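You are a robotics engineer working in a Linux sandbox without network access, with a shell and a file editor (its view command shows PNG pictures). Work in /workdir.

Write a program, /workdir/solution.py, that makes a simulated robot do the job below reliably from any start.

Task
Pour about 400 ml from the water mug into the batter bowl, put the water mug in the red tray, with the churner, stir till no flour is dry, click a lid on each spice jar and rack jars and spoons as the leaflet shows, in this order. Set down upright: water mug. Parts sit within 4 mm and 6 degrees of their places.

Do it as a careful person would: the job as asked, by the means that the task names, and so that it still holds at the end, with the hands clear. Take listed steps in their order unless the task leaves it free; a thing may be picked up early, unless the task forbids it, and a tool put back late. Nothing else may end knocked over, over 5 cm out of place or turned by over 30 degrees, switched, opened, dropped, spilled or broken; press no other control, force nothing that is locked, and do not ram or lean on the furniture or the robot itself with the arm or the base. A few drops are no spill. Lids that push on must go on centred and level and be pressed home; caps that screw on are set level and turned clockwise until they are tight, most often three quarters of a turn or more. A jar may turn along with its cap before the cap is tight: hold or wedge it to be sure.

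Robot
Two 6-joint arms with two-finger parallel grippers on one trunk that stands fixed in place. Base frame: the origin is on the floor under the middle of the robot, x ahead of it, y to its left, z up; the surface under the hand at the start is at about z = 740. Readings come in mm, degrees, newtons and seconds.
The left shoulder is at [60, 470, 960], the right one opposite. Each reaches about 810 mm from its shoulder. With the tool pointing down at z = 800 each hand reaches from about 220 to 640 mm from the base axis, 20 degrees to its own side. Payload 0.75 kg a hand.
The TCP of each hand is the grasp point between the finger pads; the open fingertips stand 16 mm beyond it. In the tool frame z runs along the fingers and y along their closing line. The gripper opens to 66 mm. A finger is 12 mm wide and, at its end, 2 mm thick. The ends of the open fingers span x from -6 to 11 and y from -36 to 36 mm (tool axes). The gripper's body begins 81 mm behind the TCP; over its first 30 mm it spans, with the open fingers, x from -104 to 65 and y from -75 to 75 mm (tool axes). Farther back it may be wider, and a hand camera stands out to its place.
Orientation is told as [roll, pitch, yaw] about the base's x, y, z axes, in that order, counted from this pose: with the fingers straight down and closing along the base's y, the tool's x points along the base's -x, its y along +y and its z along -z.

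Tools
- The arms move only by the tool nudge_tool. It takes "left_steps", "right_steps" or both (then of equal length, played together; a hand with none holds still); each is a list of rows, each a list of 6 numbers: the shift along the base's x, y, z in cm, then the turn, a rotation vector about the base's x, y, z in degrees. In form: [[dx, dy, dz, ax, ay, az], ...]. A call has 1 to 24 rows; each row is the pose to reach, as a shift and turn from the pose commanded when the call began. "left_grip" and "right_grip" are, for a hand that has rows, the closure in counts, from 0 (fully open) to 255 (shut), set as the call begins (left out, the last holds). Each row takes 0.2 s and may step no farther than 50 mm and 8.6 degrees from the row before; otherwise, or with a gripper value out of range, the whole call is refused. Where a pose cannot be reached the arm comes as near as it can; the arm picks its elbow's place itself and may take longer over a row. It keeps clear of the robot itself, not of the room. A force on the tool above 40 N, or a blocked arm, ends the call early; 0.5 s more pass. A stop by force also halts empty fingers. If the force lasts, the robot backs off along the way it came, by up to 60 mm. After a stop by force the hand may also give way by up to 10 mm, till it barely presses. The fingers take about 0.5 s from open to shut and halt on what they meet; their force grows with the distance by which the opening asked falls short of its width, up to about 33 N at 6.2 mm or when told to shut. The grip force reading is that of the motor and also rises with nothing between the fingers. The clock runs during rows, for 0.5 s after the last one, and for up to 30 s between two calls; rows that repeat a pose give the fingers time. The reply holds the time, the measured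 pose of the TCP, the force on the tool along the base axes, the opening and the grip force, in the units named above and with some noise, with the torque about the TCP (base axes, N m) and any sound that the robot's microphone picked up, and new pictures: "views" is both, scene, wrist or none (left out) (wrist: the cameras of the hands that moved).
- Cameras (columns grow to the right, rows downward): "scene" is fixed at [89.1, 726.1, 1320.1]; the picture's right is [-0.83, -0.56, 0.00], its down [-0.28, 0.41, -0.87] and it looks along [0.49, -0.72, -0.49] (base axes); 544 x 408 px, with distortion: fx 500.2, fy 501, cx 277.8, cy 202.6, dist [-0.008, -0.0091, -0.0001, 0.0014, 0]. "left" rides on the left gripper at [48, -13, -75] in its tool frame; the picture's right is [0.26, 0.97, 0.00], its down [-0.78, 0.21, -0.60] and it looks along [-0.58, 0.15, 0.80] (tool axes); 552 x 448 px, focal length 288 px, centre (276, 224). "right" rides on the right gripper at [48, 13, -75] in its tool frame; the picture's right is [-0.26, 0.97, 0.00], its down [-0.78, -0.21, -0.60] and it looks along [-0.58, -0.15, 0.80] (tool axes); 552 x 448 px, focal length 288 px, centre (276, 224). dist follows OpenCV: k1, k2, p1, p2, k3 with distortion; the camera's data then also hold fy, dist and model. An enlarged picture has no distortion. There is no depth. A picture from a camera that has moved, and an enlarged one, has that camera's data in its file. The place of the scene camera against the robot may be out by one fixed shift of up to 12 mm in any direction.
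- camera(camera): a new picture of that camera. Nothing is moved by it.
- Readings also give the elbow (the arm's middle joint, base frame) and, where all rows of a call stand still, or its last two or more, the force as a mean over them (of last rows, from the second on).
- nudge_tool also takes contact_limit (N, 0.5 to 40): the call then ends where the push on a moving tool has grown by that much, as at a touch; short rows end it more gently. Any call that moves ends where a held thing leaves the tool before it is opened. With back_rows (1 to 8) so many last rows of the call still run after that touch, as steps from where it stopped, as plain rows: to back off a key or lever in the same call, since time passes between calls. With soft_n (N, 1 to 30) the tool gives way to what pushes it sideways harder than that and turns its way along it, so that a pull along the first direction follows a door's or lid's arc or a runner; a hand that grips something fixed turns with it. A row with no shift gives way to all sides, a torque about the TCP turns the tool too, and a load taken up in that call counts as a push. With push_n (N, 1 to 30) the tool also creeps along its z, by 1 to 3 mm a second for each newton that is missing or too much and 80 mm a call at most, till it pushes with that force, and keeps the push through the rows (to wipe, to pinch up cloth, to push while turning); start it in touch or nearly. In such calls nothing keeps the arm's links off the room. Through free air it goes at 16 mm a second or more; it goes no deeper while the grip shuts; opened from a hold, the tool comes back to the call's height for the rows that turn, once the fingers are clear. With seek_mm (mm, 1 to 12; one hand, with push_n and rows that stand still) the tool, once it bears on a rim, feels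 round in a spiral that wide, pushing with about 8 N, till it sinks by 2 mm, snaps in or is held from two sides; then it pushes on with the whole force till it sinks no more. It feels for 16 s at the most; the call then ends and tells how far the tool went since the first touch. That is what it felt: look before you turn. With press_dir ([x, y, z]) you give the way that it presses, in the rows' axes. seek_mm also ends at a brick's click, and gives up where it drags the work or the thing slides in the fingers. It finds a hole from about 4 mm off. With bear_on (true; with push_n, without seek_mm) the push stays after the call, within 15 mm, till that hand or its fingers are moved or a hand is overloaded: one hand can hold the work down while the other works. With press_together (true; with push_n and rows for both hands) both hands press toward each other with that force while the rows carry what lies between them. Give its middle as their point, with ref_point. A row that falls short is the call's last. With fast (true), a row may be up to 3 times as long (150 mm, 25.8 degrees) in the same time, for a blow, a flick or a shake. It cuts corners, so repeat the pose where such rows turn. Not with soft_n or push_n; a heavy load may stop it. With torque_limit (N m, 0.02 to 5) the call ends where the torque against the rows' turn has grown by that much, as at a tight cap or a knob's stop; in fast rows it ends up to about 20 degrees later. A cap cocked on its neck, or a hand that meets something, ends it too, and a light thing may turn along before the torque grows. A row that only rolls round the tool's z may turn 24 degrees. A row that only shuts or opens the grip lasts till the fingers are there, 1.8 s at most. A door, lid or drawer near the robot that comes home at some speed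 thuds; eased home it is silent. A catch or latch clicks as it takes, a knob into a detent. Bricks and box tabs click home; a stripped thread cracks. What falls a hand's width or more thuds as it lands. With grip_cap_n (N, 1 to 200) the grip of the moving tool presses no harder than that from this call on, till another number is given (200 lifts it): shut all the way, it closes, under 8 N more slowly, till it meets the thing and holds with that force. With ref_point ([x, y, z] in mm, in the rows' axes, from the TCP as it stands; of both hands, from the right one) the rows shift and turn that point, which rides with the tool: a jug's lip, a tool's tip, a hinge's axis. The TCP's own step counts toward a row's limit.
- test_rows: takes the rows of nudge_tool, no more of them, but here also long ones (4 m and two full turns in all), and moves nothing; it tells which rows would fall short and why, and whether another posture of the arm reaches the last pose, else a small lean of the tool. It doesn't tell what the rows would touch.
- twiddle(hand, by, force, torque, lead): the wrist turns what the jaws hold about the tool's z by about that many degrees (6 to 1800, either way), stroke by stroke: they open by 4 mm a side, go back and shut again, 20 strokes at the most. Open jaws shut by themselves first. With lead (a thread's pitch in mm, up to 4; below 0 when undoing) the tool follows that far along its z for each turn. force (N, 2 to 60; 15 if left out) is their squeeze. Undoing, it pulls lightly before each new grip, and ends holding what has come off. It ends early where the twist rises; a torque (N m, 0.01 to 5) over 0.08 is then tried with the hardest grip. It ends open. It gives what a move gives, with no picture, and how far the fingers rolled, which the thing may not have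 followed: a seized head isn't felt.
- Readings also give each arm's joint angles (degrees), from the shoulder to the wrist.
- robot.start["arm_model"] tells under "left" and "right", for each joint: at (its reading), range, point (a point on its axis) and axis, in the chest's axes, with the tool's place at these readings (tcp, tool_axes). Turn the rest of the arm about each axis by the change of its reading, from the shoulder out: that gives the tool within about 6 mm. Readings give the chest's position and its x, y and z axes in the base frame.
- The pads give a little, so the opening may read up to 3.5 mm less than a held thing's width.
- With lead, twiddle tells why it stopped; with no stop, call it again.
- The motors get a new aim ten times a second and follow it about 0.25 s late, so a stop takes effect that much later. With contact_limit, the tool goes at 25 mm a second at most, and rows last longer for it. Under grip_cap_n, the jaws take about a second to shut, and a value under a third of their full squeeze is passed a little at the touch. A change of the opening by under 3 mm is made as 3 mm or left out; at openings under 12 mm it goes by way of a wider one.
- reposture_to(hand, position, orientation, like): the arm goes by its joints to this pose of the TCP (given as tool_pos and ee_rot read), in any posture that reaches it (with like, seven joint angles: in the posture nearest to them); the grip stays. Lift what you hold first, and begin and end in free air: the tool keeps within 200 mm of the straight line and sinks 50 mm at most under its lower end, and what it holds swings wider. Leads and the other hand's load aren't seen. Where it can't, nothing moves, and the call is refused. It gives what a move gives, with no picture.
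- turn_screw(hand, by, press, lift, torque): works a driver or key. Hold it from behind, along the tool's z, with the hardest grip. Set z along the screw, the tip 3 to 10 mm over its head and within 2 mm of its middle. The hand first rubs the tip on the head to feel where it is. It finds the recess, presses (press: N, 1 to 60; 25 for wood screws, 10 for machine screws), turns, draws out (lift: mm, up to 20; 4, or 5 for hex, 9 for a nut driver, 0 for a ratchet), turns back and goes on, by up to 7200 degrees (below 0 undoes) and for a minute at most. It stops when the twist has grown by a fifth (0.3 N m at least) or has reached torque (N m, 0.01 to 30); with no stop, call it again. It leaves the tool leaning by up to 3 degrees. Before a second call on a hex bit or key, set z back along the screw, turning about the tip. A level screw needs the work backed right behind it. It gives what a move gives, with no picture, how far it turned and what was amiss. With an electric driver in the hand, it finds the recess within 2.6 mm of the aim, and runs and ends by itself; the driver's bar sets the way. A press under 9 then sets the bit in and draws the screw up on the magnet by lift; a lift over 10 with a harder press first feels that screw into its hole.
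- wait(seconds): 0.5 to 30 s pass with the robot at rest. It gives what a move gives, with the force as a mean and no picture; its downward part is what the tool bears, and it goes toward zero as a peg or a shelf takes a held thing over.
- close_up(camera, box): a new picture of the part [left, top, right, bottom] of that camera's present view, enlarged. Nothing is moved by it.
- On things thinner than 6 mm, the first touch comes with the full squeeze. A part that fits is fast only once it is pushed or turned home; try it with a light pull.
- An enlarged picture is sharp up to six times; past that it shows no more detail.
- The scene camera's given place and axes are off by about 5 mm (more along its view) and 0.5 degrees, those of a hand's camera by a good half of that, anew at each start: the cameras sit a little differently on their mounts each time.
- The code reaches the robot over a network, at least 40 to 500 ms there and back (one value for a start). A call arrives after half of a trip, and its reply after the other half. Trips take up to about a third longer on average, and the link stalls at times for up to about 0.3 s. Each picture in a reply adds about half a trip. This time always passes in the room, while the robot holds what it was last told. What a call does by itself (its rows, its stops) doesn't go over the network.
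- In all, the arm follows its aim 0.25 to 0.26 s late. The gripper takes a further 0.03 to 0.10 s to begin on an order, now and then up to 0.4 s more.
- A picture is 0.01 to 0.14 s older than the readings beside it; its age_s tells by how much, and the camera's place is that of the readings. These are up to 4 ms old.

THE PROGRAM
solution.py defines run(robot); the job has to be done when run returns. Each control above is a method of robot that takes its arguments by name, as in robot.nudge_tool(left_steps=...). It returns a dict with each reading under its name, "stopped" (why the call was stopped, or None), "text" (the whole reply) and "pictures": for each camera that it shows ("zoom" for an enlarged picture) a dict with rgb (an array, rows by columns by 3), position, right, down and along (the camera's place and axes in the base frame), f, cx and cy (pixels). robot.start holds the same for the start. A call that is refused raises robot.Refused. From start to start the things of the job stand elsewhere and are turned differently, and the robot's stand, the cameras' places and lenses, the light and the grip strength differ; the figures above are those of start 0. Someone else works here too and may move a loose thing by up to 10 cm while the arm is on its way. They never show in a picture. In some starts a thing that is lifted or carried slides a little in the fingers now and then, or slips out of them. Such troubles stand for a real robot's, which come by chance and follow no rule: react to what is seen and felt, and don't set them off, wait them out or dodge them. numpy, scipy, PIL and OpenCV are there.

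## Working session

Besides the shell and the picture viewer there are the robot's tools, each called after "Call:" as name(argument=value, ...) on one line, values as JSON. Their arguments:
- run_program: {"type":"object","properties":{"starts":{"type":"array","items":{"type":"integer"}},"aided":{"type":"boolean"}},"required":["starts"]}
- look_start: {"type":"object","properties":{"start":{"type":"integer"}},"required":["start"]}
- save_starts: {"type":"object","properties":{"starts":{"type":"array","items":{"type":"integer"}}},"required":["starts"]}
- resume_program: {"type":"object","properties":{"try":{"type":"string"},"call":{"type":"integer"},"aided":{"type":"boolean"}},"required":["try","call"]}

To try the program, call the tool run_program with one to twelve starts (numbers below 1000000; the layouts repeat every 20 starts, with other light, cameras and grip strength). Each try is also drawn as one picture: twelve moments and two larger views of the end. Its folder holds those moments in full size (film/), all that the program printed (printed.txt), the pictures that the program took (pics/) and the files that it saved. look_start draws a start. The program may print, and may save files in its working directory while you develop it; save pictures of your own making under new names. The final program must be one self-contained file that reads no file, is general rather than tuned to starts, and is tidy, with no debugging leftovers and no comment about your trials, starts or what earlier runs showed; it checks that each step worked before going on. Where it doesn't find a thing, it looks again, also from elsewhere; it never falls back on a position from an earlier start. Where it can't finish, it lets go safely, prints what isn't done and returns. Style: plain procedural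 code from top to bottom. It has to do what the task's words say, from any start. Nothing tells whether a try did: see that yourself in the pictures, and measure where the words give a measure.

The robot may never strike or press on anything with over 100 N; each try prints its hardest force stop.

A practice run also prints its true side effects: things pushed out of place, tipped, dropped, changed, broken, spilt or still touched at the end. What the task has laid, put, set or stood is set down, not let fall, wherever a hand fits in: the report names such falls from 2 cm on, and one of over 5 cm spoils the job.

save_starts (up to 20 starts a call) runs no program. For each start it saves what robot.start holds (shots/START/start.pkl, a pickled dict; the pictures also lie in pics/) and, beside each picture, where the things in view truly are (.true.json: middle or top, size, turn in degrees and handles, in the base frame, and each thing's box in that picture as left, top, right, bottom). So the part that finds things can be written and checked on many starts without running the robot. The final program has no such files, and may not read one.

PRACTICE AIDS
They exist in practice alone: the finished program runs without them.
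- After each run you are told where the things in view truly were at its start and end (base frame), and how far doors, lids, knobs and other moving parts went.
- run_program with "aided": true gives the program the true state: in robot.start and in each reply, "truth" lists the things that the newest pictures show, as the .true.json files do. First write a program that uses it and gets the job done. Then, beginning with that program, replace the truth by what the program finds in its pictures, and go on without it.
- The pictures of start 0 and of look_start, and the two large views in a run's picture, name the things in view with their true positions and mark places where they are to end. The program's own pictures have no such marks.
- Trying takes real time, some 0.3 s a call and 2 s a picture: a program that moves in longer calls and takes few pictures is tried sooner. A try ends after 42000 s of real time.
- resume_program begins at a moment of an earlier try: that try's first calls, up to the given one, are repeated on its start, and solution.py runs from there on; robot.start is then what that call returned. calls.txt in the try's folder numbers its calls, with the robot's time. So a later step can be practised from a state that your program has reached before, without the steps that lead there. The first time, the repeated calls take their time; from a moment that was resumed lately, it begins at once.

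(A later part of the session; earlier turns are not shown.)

```bash
cd /workdir; cat parts/e_plan.py parts/f_hands.py
```

```text
# ------------------------------------------------------------- keeping clear

# Boxes round the rail, the bracket, the camera and the wrist: x from, x to, half width, z from, z to.
HAND_BOXES = ((-36, 36, 75, -111, -81), (-104, -36, 32, -125, -81), (38, 65, 26, -88, -62), (-40, 40, 42, -215, -111))
HAND_POINTS = np.array([(x, y, z) for x0, x1, half, z0, z1 in HAND_BOXES
                        for x in np.linspace(x0, x1, 4) for y in np.linspace(-half, half, 2 + half // 12)
                        for z in np.linspace(z0, z1, 2 + (z1 - z0) // 40)])
FINGER_POINTS = np.array([FINGER[k:k + 4] + t * (FINGER[k + 4:k + 8] - FINGER[k:k + 4])
                          for k in (0, 4) for t in np.linspace(0, 1, 6)]).reshape(-1, 3)
STAND_FRONT = 190.0
CORNER_PAUSE = 0.5  # rows, in which the trailing arm catches up


def arm_points(hand, path, gap):
    """Points on the hand and forearm, and points on the fingers, all along a path."""
    local = np.concatenate([(FINGER_POINTS + [0, gap / 2, 0]) * [1, side, 1] for side in (-1, 1)])
    body, fingers = [], []
    for q in path:
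        point, axes = tool_pose(hand, q)
        body += [point + HAND_POINTS @ axes.T, np.linspace(*links(hand, q)[:2], 8) - 45 * UP]
        fingers.append(point + local @ axes.T)
    return np.concatenate(body), np.concatenate(fingers)


def clearance(points, things):
    """The least distance of points from these things, the leaflet behind the rack and the robot's stand."""
    least = np.maximum(points[:, 0] - STAND_FRONT + 30, points[:, 2] - TABLE - 130).min()
    if state.leaflet:
        x, y, z = to_local(state.leaflet, points).T
        least = min(least, np.max([(LEAFLET_LEAN * z - x - 4) * 0.92, abs(y) - LEAFLET_HALF - 3, z - LEAFLET_HEIGHT], axis=0).min())
    points = points[points[:, 2] < TABLE + MUG_HEIGHT + 40]
    for thing in things if len(points) else ():
        x, y, z = to_local(thing, points).T
        for x0, x1, y0, y1, margin, top in BULK[thing.kind]:
            across, above = box_distance(x, y, x0, x1, y0, y1) - margin, z - top
            least = min(least, np.where((across > 0) & (above > 0), np.hypot(across, above), np.maximum(across, above)).min())
    return least


def path_clearance(hand, path):
    """The least distance of an arm and its load from anything, the table included."""
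    arm = state.arms[hand]
    points = list(arm_points(hand, path, arm.gap))
    if arm.load:
        load = to_world(arm.grasp, bulk_points(arm.load))
        points += [point + load @ axes.T for point, axes in (tool_pose(hand, q) for q in path)]
    points = np.concatenate(points)
    return min(clearance(points, known_things()), points[:, 2].min() - TABLE)


def raised(hand, q, height):
    """The same hand pose lifted to a height, and drawn in as far as that takes."""
    point, axes = tool_pose(hand, q)
    if height <= point[2] - TABLE:
        return q
    for back in range(0, 200, 15):
        lifted = joints_for(hand, at(point, height) - back * direction(azimuth_to(hand, point)), axes)
        if within_limits(lifted):
            return lifted
    return q


def forward(axes):
    """The heading at right angles to the closing line, away from the hand's camera."""
    return heading(np.cross(axes[:, 1], UP))


def squared(hand, point, axes):
    """Tool axes turned about the vertical to face away from the shoulder."""
    return rot_z(azimuth_to(hand, point) - forward(axes)) @ axes


def travel(hand, goal):
    """Queue the lowest way to a joint pose that keeps clear. The mug stays upright.

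    The other arm makes way first, unless one of the two watches the other at the bowl.
    """
    arm, other, with_mug = state.arms[hand], OTHER[hand], carries(hand, 'mug')
    at_bowl = carries(other, 'mug') or carries(other, 'churner') or carries(hand, 'churner')
    if SIDE[other] * tool_pose(other)[0][1] > -380 and not at_bowl:
        park(other)
    finish(other)
    if arm.adrift:
        finish(hand)
        fix_aim(hand, *arm.aim)
    need = 30 if with_mug else 22
    need_at_ends = min(need, path_clearance(hand, [arm.q, goal]) - 2)
    far = with_mug or apart(tool_pose(hand)[0], tool_pose(hand, goal)[0]) > 120

    def room(*corners):
        return path_clearance(hand, np.concatenate([np.linspace(a, b, 2 + int(abs(a - b).max() / 4))
                                                    for a, b in zip(corners, corners[1:])]))

    ways = []
    for height in (0, 105, 130, 165, 200, 240, 275, 310)[far:]:
        tops = [raised(hand, q, height) for q in (arm.q, goal)]
        if with_mug:
            tops[1:1] = [joints_for(hand, point, squared(hand, point, axes))
                         for point, axes in (tool_pose(hand, q) for q in tops)]
        at_ends = min(room(arm.q, tops[0]), room(tops[-1], goal)) - need_at_ends
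        ways.append((min(at_ends + 2, room(*tops) - (need if height else need_at_ends)), tops + [goal]))
        if ways[-1][0] > 0:
            break
    corners = max(ways, key=lambda way: way[0])[1]
    for number, corner in enumerate(corners):
        if abs(corner - arm.q).max() > 0.7:
            pause(hand, CORNER_PAUSE if number and arm.way else 0)
            swing(hand, corner, BRISK if 0 < number < len(corners) - 1 else STEADY)


def park(hand):
    """Go up and aside, clear of the table's things and of the other arm."""
    swing(hand, raised(hand, state.arms[hand].q, 260))
    swing(hand, joints_for(hand, SHOULDER[hand] + [280, -SIDE[hand] * 30, 90], tool_axes(0)), BRISK)


def strain(q):
    """How awkward a posture is for fine work."""
    if not within_limits(q) or abs(q[3]) > 80:
        return np.inf
    return (q[3] / 45) ** 2 + (q[5] / 120) ** 2 + max(0, 48 - q[2]) / 7 + max(0, q[1] - 60) / 4 + max(0, 12 - abs(q[4])) / 3


# ----------------------------------------------------------------- looking

SURVEY = {  # reach, azimuth, height, tilt, roll
    'right': [(350, 25, 310, 20, 90), (330, 35, 230, -25, 60), (380, 20, 270, -25, 30), (410, 40, 230, -15, 15),
              (400, 35, 340, 5, 0), (330, 5, 320, -25, 0), (440, -5, 260, -5, -15), (270, 45, 250, 30, -45),
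              (390, 45, 340, 10, -105), (480, 25, 250, 35, -135)],
    'left': [(510, -55, 360, 10, -150), (450, -50, 240, 10, -135), (370, -35, 260, 30, -135), (490, -65, 270, 35, -105),
             (420, -50, 300, -15, -30), (460, -15, 330, 25, 0), (270, -15, 300, 10, 30), (430, -35, 250, -25, 60),
             (450, -15, 240, 40, 105), (500, 0, 300, 30, 150)],
}
WANTED_SHARE = {'rack': 0.55, 'churner': 0.6, 'bowl': 0.85, 'tray': 0.75}


def take_view(hand):
    """A picture from a hand, at the end of its queued way."""
    return make_view(hand, finish(hand, picture=True)['pictures'][hand])


def enlarge(view, point, radius):
    """An enlarged picture of the part of a view round a point."""
    half = radius * view.f / ((point - view.place) @ view.axes[:, 2])
    box = np.clip(project(view, point) + [[-half], [half]], 0, view.free.shape[::-1])
    try:
        reply = state.robot.close_up(camera=view.hand, box=[int(side) for side in box.ravel()])
    except state.robot.Refused:
        return view
    return make_view(view.hand, reply['pictures']['zoom'])


def survey_views(swerve):
    """Pictures of the whole table from the empty hands, with all poses swung aside by an angle."""
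    views = []
    for hand in SIDE:
        park(hand)
    for hand, poses in SURVEY.items():
        if not state.arms[hand].load:
            set_gap(hand, FULL_GAP)
            for reach, azimuth, height, tilt, roll in poses:
                point = at(SHOULDER[hand] + reach * direction(azimuth + swerve), height)
                swing(hand, joints_for(hand, point, tool_axes(azimuth + swerve, tilt, roll)))
                views.append(take_view(hand))
            park(hand)
    return views


def survey():
    """Calibrate the arms and find everything, with more pictures as long as something is missing."""
    views = []
    for swerve in (0, -12, 10):
        views += survey_views(swerve)
        calibrate(views)
        if state.leaflet and len(known_things()) == len(state.things):
            break
    for thing in known_things():
        thing.home = Record(origin=thing.origin, axes=thing.axes)


def eye_pose(hand, target, distance, azimuth, tilt, roll=0):
    """Joint readings that put a point into the free middle of the hand's picture."""
    axes = tool_axes(azimuth, tilt, roll)
    return joints_for(hand, target - axes @ [48 - 0.31 * distance, 0, 0.95 * distance - 75], axes)


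def views_round(place):
    """Three pictures of the table round a place, from the nearer empty hand."""
    hand = min(SIDE, key=lambda hand: apart(SHOULDER[hand], place) + 999 * bool(state.arms[hand].load))
    if not state.arms[hand].load:
        set_gap(hand, FULL_GAP)
    views = []
    for roll in (-65, 0, 65):
        poses = [eye_pose(hand, at(place, 30), 350, azimuth_to(hand, place), tilt, roll) for tilt in range(-15, 60, 12)]
        for q in [q for q in poses if strain(q) < 4 and path_clearance(hand, [q]) > 30][:1]:
            travel(hand, q)
            views.append(take_view(hand))
    return views


def move_contents(support, before):
    """What stands in the rack or the tray has gone along with it."""
    for thing in known_things():
        if thing.support is support:
            thing.origin, thing.axes = to_world(support, to_local(before, thing.origin)), support.axes @ before.axes.T @ thing.axes
            loosen(thing, 3, 3)


def find_in(views):
    before = [posed(thing, thing.origin, thing.axes) for thing in state.things]
    found = place_things(views) if views else []
    for thing in found:
        loosen(thing, 20, 20)
        move_contents(thing, before[thing.number])
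    for shift in (8, 2) if found else ():
        for view in views:
            view.sightings = [fit for thing in found for fit in sightings_of(thing, [view], shift)]
        absorb(views)
    for thing in found:
        if not thing.home or (thing.kind == 'rack' and apart(thing.origin, thing.home.origin) > 50):
            thing.home = Record(origin=thing.origin, axes=thing.axes)


def find_lost():
    """Look for what is lost: first where it last was, then all over the table. The rest is 'missing'."""
    for thing in state.things:
        if thing.status == 'lost' and thing.home:
            find_in(views_round(thing.origin))
    for swerve in (5, -8):
        if any(thing.status == 'lost' for thing in state.things):
            find_in(survey_views(swerve))
    for thing in state.things:
        if thing.status == 'lost':
            thing.status = 'missing'


def measure(view, target):
    """Refine a thing's place by a view. False if it does not show about where it was thought to be."""
    view.sightings = []
    if target.kind == 'bowl':
        clarity, place = match_rim([enlarge(view, at(target.origin, BOWL_HEIGHT), 115)], target.origin, 18, 1)
        if clarity < 2.5:
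            return False
        target.origin = place
    else:
        fits = [sight(view, target, (8, 8, 1, 0, 0, 5), reaches) for reaches in ((6, 4, 3), (20, 10, 5, 3))]
        fit = max(filter(convincing, fits), key=lambda fit: fit.match, default=None)
        if not fit:
            return False
        jump = apart(fit.origin, target.origin)
        target.origin, target.axes = at(fit.origin, target.origin[2] - TABLE), fit.axes
        loosen(target, max(0.7, jump), 0.3 if jump < 2 else 3)
        view.sightings = [fit]
    for thing in known_things(target):
        if not thing.support:
            view.sightings += [fit for fit in sightings_of(thing, [view], 3) if apart(fit.origin, thing.origin) < 2.5]
    absorb([view])
    return True


def vantages(hand, target, point, axes):
    """Joint poses near a working pose from which a thing shows well, the best first."""
    arm = state.arms[hand]
    view = blank_view(hand, arm.q, arm.lens)
    tilt = np.degrees(np.arccos(-axes[2, 2]))
    edges = to_world(target, np.concatenate([piece[1] for piece in outline(target, 300 * UP)]))
    choices = []
    for steeper in (0,) if tilt < 15 else np.arange(0, tilt + 1, 14):
        turned = turn(steeper * unit(np.cross(UP, axes[:, 2]))) @ axes
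        for x, y, z in product((0, -22, -50, 30), (0, -60, 60, -120, 120), (-85, -110, -145, -190, -250)):
            eye = point + turned @ [x, y, z]
            view.q = joints_for(hand, eye, turned)
            if strain(view.q) < 7:
                view.place, view.axes = camera_pose(view)
                share = min(in_sight(view, target, edges).mean() / WANTED_SHARE.get(target.kind, 0.95), 1)
                slant = max(0, 0.8 - unit(view.place - edges.mean(0))[2])
                choices.append((length(eye - point) / 120 + abs(y) / 100 + steeper / 50 + 6 * slant - 5 * share, view.q))
    tried = []
    for _, q in sorted(choices, key=lambda choice: choice[0]):
        eye = tool_pose(hand, q)[0]
        if all(length(eye - other) > 50 for other in tried) and path_clearance(hand, [q]) > 14:
            tried.append(eye)
            yield q


def lose(thing):
    thing.status = 'lost'
    raise Trouble('the %s is not where it was' % thing.name)


def measure_from(hand, target, poses):
    """Measure a thing from the first of these joint poses, and from the next if it does not show. Gives the view."""
    was = target.origin
    for q in islice(poses, 2):
        travel(hand, q)
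        view = take_view(hand)
        if measure(view, target):
            break
    else:
        lose(target)
    if apart(was, target.origin) > 15:
        raise Trouble('the %s has moved' % target.name)
    return view


def inspect(hand, target, point, axes):
    """Measure a thing from near a working pose."""
    return measure_from(hand, target, vantages(hand, target, point, axes))


def watch(hand, target):
    """Measure a thing from afar, out of the other hand's way."""
    def easiest(swerve):
        poses = [(distance / 150 + tilt / 15, eye_pose(hand, at(target.origin, 70), distance,
                                                       azimuth_to(hand, target.origin) + swerve, tilt))
                 for distance, tilt in product((380, 440, 500, 560), range(12, 50, 6))]
        return min(poses, key=lambda pose: pose[0] + strain(pose[1]) + 99 * (path_clearance(hand, [pose[1]]) < 30))[1]

    measure_from(hand, target, map(easiest, (0, 18)))

# ---------------------------------------------------------------- handling
# A hold is how the tool takes a thing, in the thing's frame. A site is where a thing stands or is
# to stand; its yaw is None where any will do. A stance is a hand with a hold at a site.

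HOVER = 85.0
LIFT = 35.0
RELEASE_PAUSE = 1.5  # rows
ROUND = ('lid', 'jar', 'capped')
EASY_COST, RESTAGE_COST, LEFT_COST = 7.0, 4.0, 3.0
SPOON_GAP = 15.0  # at a smaller opening a spoon has rolled in the fingers


def make_hold(pad, axes, depth, opening, gaps, cost, **more):
    """The pads meet at `pad`, `depth` beyond the TCP; `gaps` is the range of the opening when they hold.
< truncated lines 336-365 >
...lt) + abs(aside)) / 8)


def mug_holds():
    """One finger inside the rim and one outside, opposite the lip that pours and well aside of the handle."""
    for side, tilt, aside in product((1, -1), (14, 20, 26, 31, 36, 42, 50), (*range(-115, -24, 10), *range(25, 116, 10))):
        lip = rot_z(aside + 180)
        yield make_hold(lip @ [-38, 0, MUG_HEIGHT - 6.5], lip @ tool_axes(90 * side, tilt), 0, 30, (1.2, 11), (tilt / 18) ** 2,
                        away=55 * UP, lip=lip, side=side)


HOLDS = {
    **{kind: list(round_holds(kind)) for kind in ROUND},
    'spoon': list(spoon_holds()), 'churner': list(churner_holds()), 'mug': list(mug_holds()),
}


def make_site(origin, yaw=None, support=None):
    return Record(origin=origin, yaw=yaw, support=support)


def site_of(thing):
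    return make_site(thing.origin, None if thing.kind in ROUND else yaw_of(thing), thing.support)


def work_pose(stance, origin=None, yaw=None):
    spin = rot_z(stance.yaw if yaw is None else yaw)
    return (stance.site.origin if origin is None else origin) + spin @ stance.hold.point, spin @ stance.hold.axes


def room_for(stance, thing):
    """The clearance on the way in and out of a stance; none if the arm cannot go that way."""
    point, axes = work_pose(stance)
    there = posed(thing, stance.site.origin, rot_z(stance.yaw))
    shifts = [t * there.axes @ stance.hold.away for t in (1, 0.6, 0.3, 0.12, 0)] + [t * LIFT * UP for t in (0.4, 1)]
    path = [joints_for(stance.hand, point + shift, axes) for shift in shifts]
    bends = np.array(path)[:, 4] * np.sign(path[0][4])
    if max(map(strain, path)) == np.inf or bends.min() < 4 or abs(np.diff(path, axis=0)).max() > 50:
        return 0
    body, fingers = arm_points(stance.hand, path, stance.hold.opening)
    if thing.kind in ('mug', 'spoon') and stance.site.origin is not thing.origin:
        fingers = np.r_[fingers, to_world(there, bulk_points(thing)) + 4 * UP]
    if fingers[:, 2].min() < TABLE + 1:
        return 0
    return min(clearance(body, known_things(thing) + [there]), body[:, 2].min() - TABLE - 3,
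               clearance(fingers, known_things(thing, stance.site.support)))


def best_stance(hand, thing, hold, site, bound=np.inf):
    """The easiest way for a hand to bring a hold to a site, if one costs less than the bound."""
    if bound <= 0 or apart(SHOULDER[hand], site.origin) > 800:
        return None
    yaws = [site.yaw]
    if site.yaw is None:
        swerves = np.arange(-135, 136, 15) if hold.axes[2, 2] < -0.999 else np.arange(-64, 65, 8)
        yaws = azimuth_to(hand, site.origin) - forward(hold.axes) + swerves
    stances = [Record(hand=hand, hold=hold, site=site, yaw=yaw) for yaw in yaws]
    for stance in stances:
        stance.cost = strain(joints_for(hand, *work_pose(stance)))
    best = None
    for stance in sorted(stances, key=lambda stance: stance.cost):
        room = room_for(stance, thing) if stance.cost < bound else 0
        stance.cost += max(0, 12 - room) ** 2 / 16
        if room > 1.5 and stance.cost < bound:
            best, bound = stance, stance.cost
    return best


def stances_at(thing, site, holds):
    """All hands and holds that work at a site, the easiest first."""
    stances = [best_stance(hand, thing, hold, site) for hand in SIDE for hold in holds]
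    return sorted(filter(None, stances), key=lambda stance: stance.cost + stance.hold.cost)


def best_move(thing, stances, site):
    """Of these stances, the one whose hold serves best at another site too: cost and both stances."""
    best = (np.inf, None, None)
    for stance in stances:
        cost = stance.cost + stance.hold.cost
        other = cost < best[0] and best_stance(stance.hand, thing, stance.hold, site, best[0] - cost)
        if other:
            best = (cost + other.cost, stance, other)
    return best


def free_sites(thing, hands, reserved=(), count=10):
    """Bare places for a thing that these hands reach with ease, off the reserved points, those near it first."""
    spots = table_grid(25).reshape(-1, 3)
    spots = spots[(spots[:, 0] > STAND_FRONT + 80) & (spots[:, 0] < 640) & (abs(spots[:, 1] + 90) < 520)]
    room = np.min([side_distance(other, spots) - 45 * (other.kind == 'rack') for other in known_things(thing)]
                  + [length((spots - point)[:, :2]) - 40 for point in reserved], axis=0)
    room -= length(bulk_points(thing)[:, :2]).max()
    cost = length(spots - thing.origin) / 150 + np.maximum(0, 45 - room) / 12 + 99 * (room < 14)
    for hand in hands:
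        reach = length((spots - SHOULDER[hand])[:, :2])
        cost += np.maximum(0, reach - 530) / 25 + np.maximum(0, 400 - reach) / 50
    chosen = []
    for number in np.argsort(cost)[:min(np.sum(cost < 99), 12 * count)]:
        if len(chosen) < count and all(apart(spots[number], spot) > 40 for spot in chosen):
            chosen.append(spots[number])
    turns = (180, 135, -135, 90, -90) if thing.kind == 'spoon' else (None,)
    return [make_site(spot, angle and azimuth_to(hands[-1], spot) + angle) for spot in chosen for angle in turns]


def direct_move(thing, hand, goal, bound):
    """The easiest way for a hand to take a thing straight to a goal, if one costs less than the bound: cost and both stances."""
    best = (bound, None, None)
    for hold in HOLDS[thing.kind]:
        put = best_stance(hand, thing, hold, goal, best[0] - hold.cost)
        pick = put and best_stance(hand, thing, hold, site_of(thing), best[0] - hold.cost - put.cost)
        if pick:
            best = (hold.cost + put.cost + pick.cost, pick, put)
    return best


def plan_route(thing, goal, restage_cost):
    """The first move of the easiest route to a goal, which may lead by way of a free site. The right hand comes first."""
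    best = direct_move(thing, 'right', goal, np.inf)
    by_left = direct_move(thing, 'left', goal, best[0] - LEFT_COST)
    best = by_left if by_left[1] else best
    if best[0] > (EASY_COST if apart(thing.origin, goal.origin) > 20 else 3 * EASY_COST):
        puts = stances_at(thing, goal, HOLDS[thing.kind])
        worth_it = puts and puts[0].cost + puts[0].hold.cost + restage_cost < best[0]
        picks = worth_it and stances_at(thing, site_of(thing), HOLDS[thing.kind])
        for site in free_sites(thing, [picks[0].hand, puts[0].hand]) if picks else ():
            cost, pick, put = best_move(thing, picks[:10], site)
            if cost + restage_cost < best[0]:
                cost += restage_cost + best_move(thing, puts[:8], site)[0]
                best = min(best, (cost, pick, put), key=lambda move: move[0])
    return best[1:]


def held_pose(hand):
    point, axes = tool_pose(hand)
    grasp = state.arms[hand].grasp
    return point + axes @ grasp.origin, axes @ grasp.axes


def carry_pose(hand, origin, axes):
    """The tool pose that gives the load this pose."""
    grasp = state.arms[hand].grasp
    return origin - axes @ grasp.axes.T @ grasp.origin, axes @ grasp.axes.T


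def note_grasp(hand, origin, axes):
    """Keep a pose as the load's, in the tool's frame."""
    point, tool = tool_pose(hand)
    state.arms[hand].grasp = Record(origin=(origin - point) @ tool, axes=tool.T @ axes)


def holding(hand):
    arm = state.arms[hand]
    return arm.pick.hold.gaps[0] < arm.gap < arm.pick.hold.gaps[1]


def check_load(hand):
    """Make sure that the load is still there."""
    arm = state.arms[hand]
    finish(hand)
    if not holding(hand) or (arm.load.kind == 'spoon' and arm.gap < SPOON_GAP):
        raise Trouble('the %s has slipped' % arm.load.name)


def measure_load(view, spread):
    """Measure how a lid sits in the fingers, if its top shows."""
    arm = state.arms[view.hand]
    check_load(view.hand)
    if unit(to_local(arm.grasp, arm.mount[0]) - BULK[arm.load.kind][0][5] * UP)[2] > 0.21:
        view.free = view.past_fingers
        fit = sight(view, posed(arm.load, *held_pose(view.hand)), spread, (20, 10, 5, 3), arm.pick.hold.point)
        if fit and fit.match > 0.6:
            note_grasp(view.hand, fit.origin, fit.axes)


def grip(thing, stance):
    """Look at a thing, go to it and shut the fingers on it. From steeply above, a round thing needs only the close look."""
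    hand, hold, arm = stance.hand, stance.hold, state.arms[stance.hand]
    steep = thing.kind in ROUND and hold.axes[2, 2] < -0.93

    def pose(share):
        yaw = stance.yaw if thing.kind in ROUND else yaw_of(thing)
        point, axes = work_pose(stance, thing.origin, yaw)
        return point + share * rot_z(yaw) @ hold.away, axes

    if steep or arm.gap < hold.opening - 5:
        set_gap(hand, hold.opening)
    if not steep:
        inspect(hand, thing, *pose(0))
        set_gap(hand, hold.opening)
    travel(hand, joints_for(hand, *pose(1)))
    slide(hand, *pose(0.45))
    view = take_view(hand)
    if steep:
        seen = measure(view, thing)
    else:
        fit = sight(view, thing, (4, 4, 1, 0, 0, 3), (12, 6, 3))
        seen = not fit or fit.shown < 0.4 or fit.match > 0.35
    if not seen:
        lose(thing)
    slide(hand, *pose(0), GENTLE)
    point = settle(hand, *pose(0), *hold.leeway)
    if thing.kind not in ROUND:
        stand_still(hand, 2)  # the joints may creep on
        settle(hand, point, pose(0)[1], 1.3, 1.8)
    for squeeze in hold.squeezes:
        set_gap(hand, 0, squeeze)
        stand_still(hand, 1 if thing.kind in ROUND else 3)
    arm.pick = stance
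    if not holding(hand) or (thing.kind == 'spoon' and arm.gap < SPOON_GAP):
        release(hand, hold.opening)
        slide(hand, *pose(1))
        lose(thing)
    if thing.kind in ROUND:
        thing.axes = rot_z(stance.yaw)
    stance.site, stance.yaw = site_of(thing), yaw_of(thing)
    arm.load, thing.status = thing, 'held'
    point, axes = tool_pose(hand)
    off_centre = (point + 6 * axes[:, 2] - pose(0)[0] - 6 * pose(0)[1][:, 2]) @ axes[:, 1]
    pushed = 0 if thing.kind == 'mug' else off_centre * axes[:, 1]
    note_grasp(hand, to_world(thing, (hold.creep, 0, 0)) + pushed, thing.axes)


def pick_up(thing, stance):
    grip(thing, stance)
    point, axes = tool_pose(stance.hand)
    slide(stance.hand, point + LIFT * UP, axes, STEADY if thing.kind in ROUND else GENTLE)


def fetch(thing, goal):
    """Take a thing so that it can go to a goal, setting it down on the way if need be. Gives the stance there."""
    for restage_cost in (RESTAGE_COST, 3 * RESTAGE_COST, np.inf):
        pick, put = plan_route(thing, goal, restage_cost)
        if not pick:
            raise Trouble('no hand can bring the %s to its place' % thing.name)
        pick_up(thing, pick)
        if put.site is goal:
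            return put
        set_down(put)


def hover(stance, origin):
    """Bring the load to a place from above."""
    hand, axes = stance.hand, rot_z(stance.yaw)
    travel(hand, joints_for(hand, *carry_pose(hand, origin + 22 * UP, axes)))
    slide(hand, *carry_pose(hand, origin, axes), GENTLE)
    check_load(hand)


def centre(stance, origin, across, way=UP):
    hand = stance.hand
    settle(hand, *carry_pose(hand, origin, rot_z(stance.yaw)), across, 2.2, state.arms[hand].grasp.origin, way)


def sticking(hand, place):
    """How far a hand that is lowered in free air may stay above its aim."""
    return 2.5 + (apart(place, SHOULDER[hand]) / 380) ** 2


def lower(stance, origin, heights):
    """Step the load down through these heights over a place till something bears it. Gives its height then."""
    hand, since = stance.hand, state.arms[stance.hand].q
    for height in heights:
        step_to(hand, *carry_pose(hand, origin + height * UP, rot_z(stance.yaw)), True, since)
        reached = held_pose(hand)[0][2] - origin[2]
        if reached > height + sticking(hand, origin):
            break
    return reached


def shoulder_way(hand, place):
    """How a place moves for each mm that the shoulder alone raises it."""
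    return UP + (SHOULDER[hand][2] - place[2]) / apart(place, SHOULDER[hand]) * direction(azimuth_to(hand, place))


def probe(stance, mouth):
    """Try if the load passes a mouth. Only the shoulder moves, so the load does not skid if it lands on the edge."""
    hand, arm = stance.hand, state.arms[stance.hand]
    shoulder = np.eye(6)[1]
    rest = arm.q - sag(hand, arm.q) + np.where(shoulder, arm.lag[1], arm.lag.mean(0))
    level = mouth[2] - 4
    drop = held_pose(hand)[0][2] - level
    for beyond in np.arange(2, sticking(hand, mouth) + 1.5, 2.5):
        goal = rest + shoulder * np.degrees((drop + beyond) / apart(mouth, SHOULDER[hand]))
        command(hand, [(arm.aim_q + goal) / 2, goal, goal])
        if held_pose(hand)[0][2] < level:
            return True
    return False


def entries(stance, mouth, across):
    """Feel round with the load at a mouth. Yields each place at which it passes."""
    way = shoulder_way(stance.hand, mouth)
    hover(stance, mouth - UP + 7.5 * way)
    for radius, angle in ((0, 0), (2, 180), (2, 0), (2, 240), (2, 120), (2, 300), (2, 60), (3.8, 180), (3.8, 0)):
        aim = mouth + radius * direction(stance.yaw + angle)
        centre(stance, aim - UP + 7.5 * way, across, way)
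        if probe(stance, aim):
            yield aim


def release(hand, gap):
    set_gap(hand, gap)
    pause(hand, RELEASE_PAUSE)


def let_go(stance):
    """Open the fingers and back away. The load stays at the height of the stance's site."""
    hand, arm = stance.hand, state.arms[stance.hand]
    thing, (origin, axes) = arm.load, held_pose(hand)
    thing.origin, thing.axes = at(origin, stance.site.origin[2] - TABLE), rot_z(heading(axes[:, 0]))
    thing.support, thing.status, arm.load = stance.site.support, 'known', None
    loosen(thing, 3, 5)
    if thing.kind == 'mug':
        set_gap(hand, arm.gap + 6)
        stand_still(hand, 4)
    release(hand, stance.hold.opening)
    point, axes = tool_pose(hand)
    slide(hand, point + (0.5 if thing.kind in ROUND else 0.8) * rot_z(stance.yaw) @ stance.hold.away, axes)


def set_down(stance):
    """Stand the load on the table, the tray or the floor of a slot."""
    origin = aim = stance.site.origin
    in_slot = stance.site.support is the('rack')
    hover(stance, origin + 13 * UP)
    for _ in range(3):
        centre(stance, aim + 13 * UP, 1.0 if stance.site.support else 3.0)
        height = lower(stance, aim, (7, 3, -0.5))
        miss = (held_pose(stance.hand)[0] - origin) * [1, 1, 0]
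        if height < 6 and length(miss) < (1.8 if in_slot else 4 if stance.site.support else 8):
            break
        aim = aim - 0.6 * miss
    let_go(stance)


def put_aside(hand):
    """Set the load down where it was taken, or else on a free site."""
    arm = state.arms[hand]
    thing, source = arm.load, arm.pick.site
    taken = source.support or clearance(source.origin + bulk_points(thing) @ rot_z(arm.pick.yaw).T, known_things()) < -4
    stances = (best_stance(hand, thing, arm.pick.hold, site) for site in (free_sites(thing, [hand]) if taken else ()))
    set_down(next(filter(None, stances), arm.pick))
```

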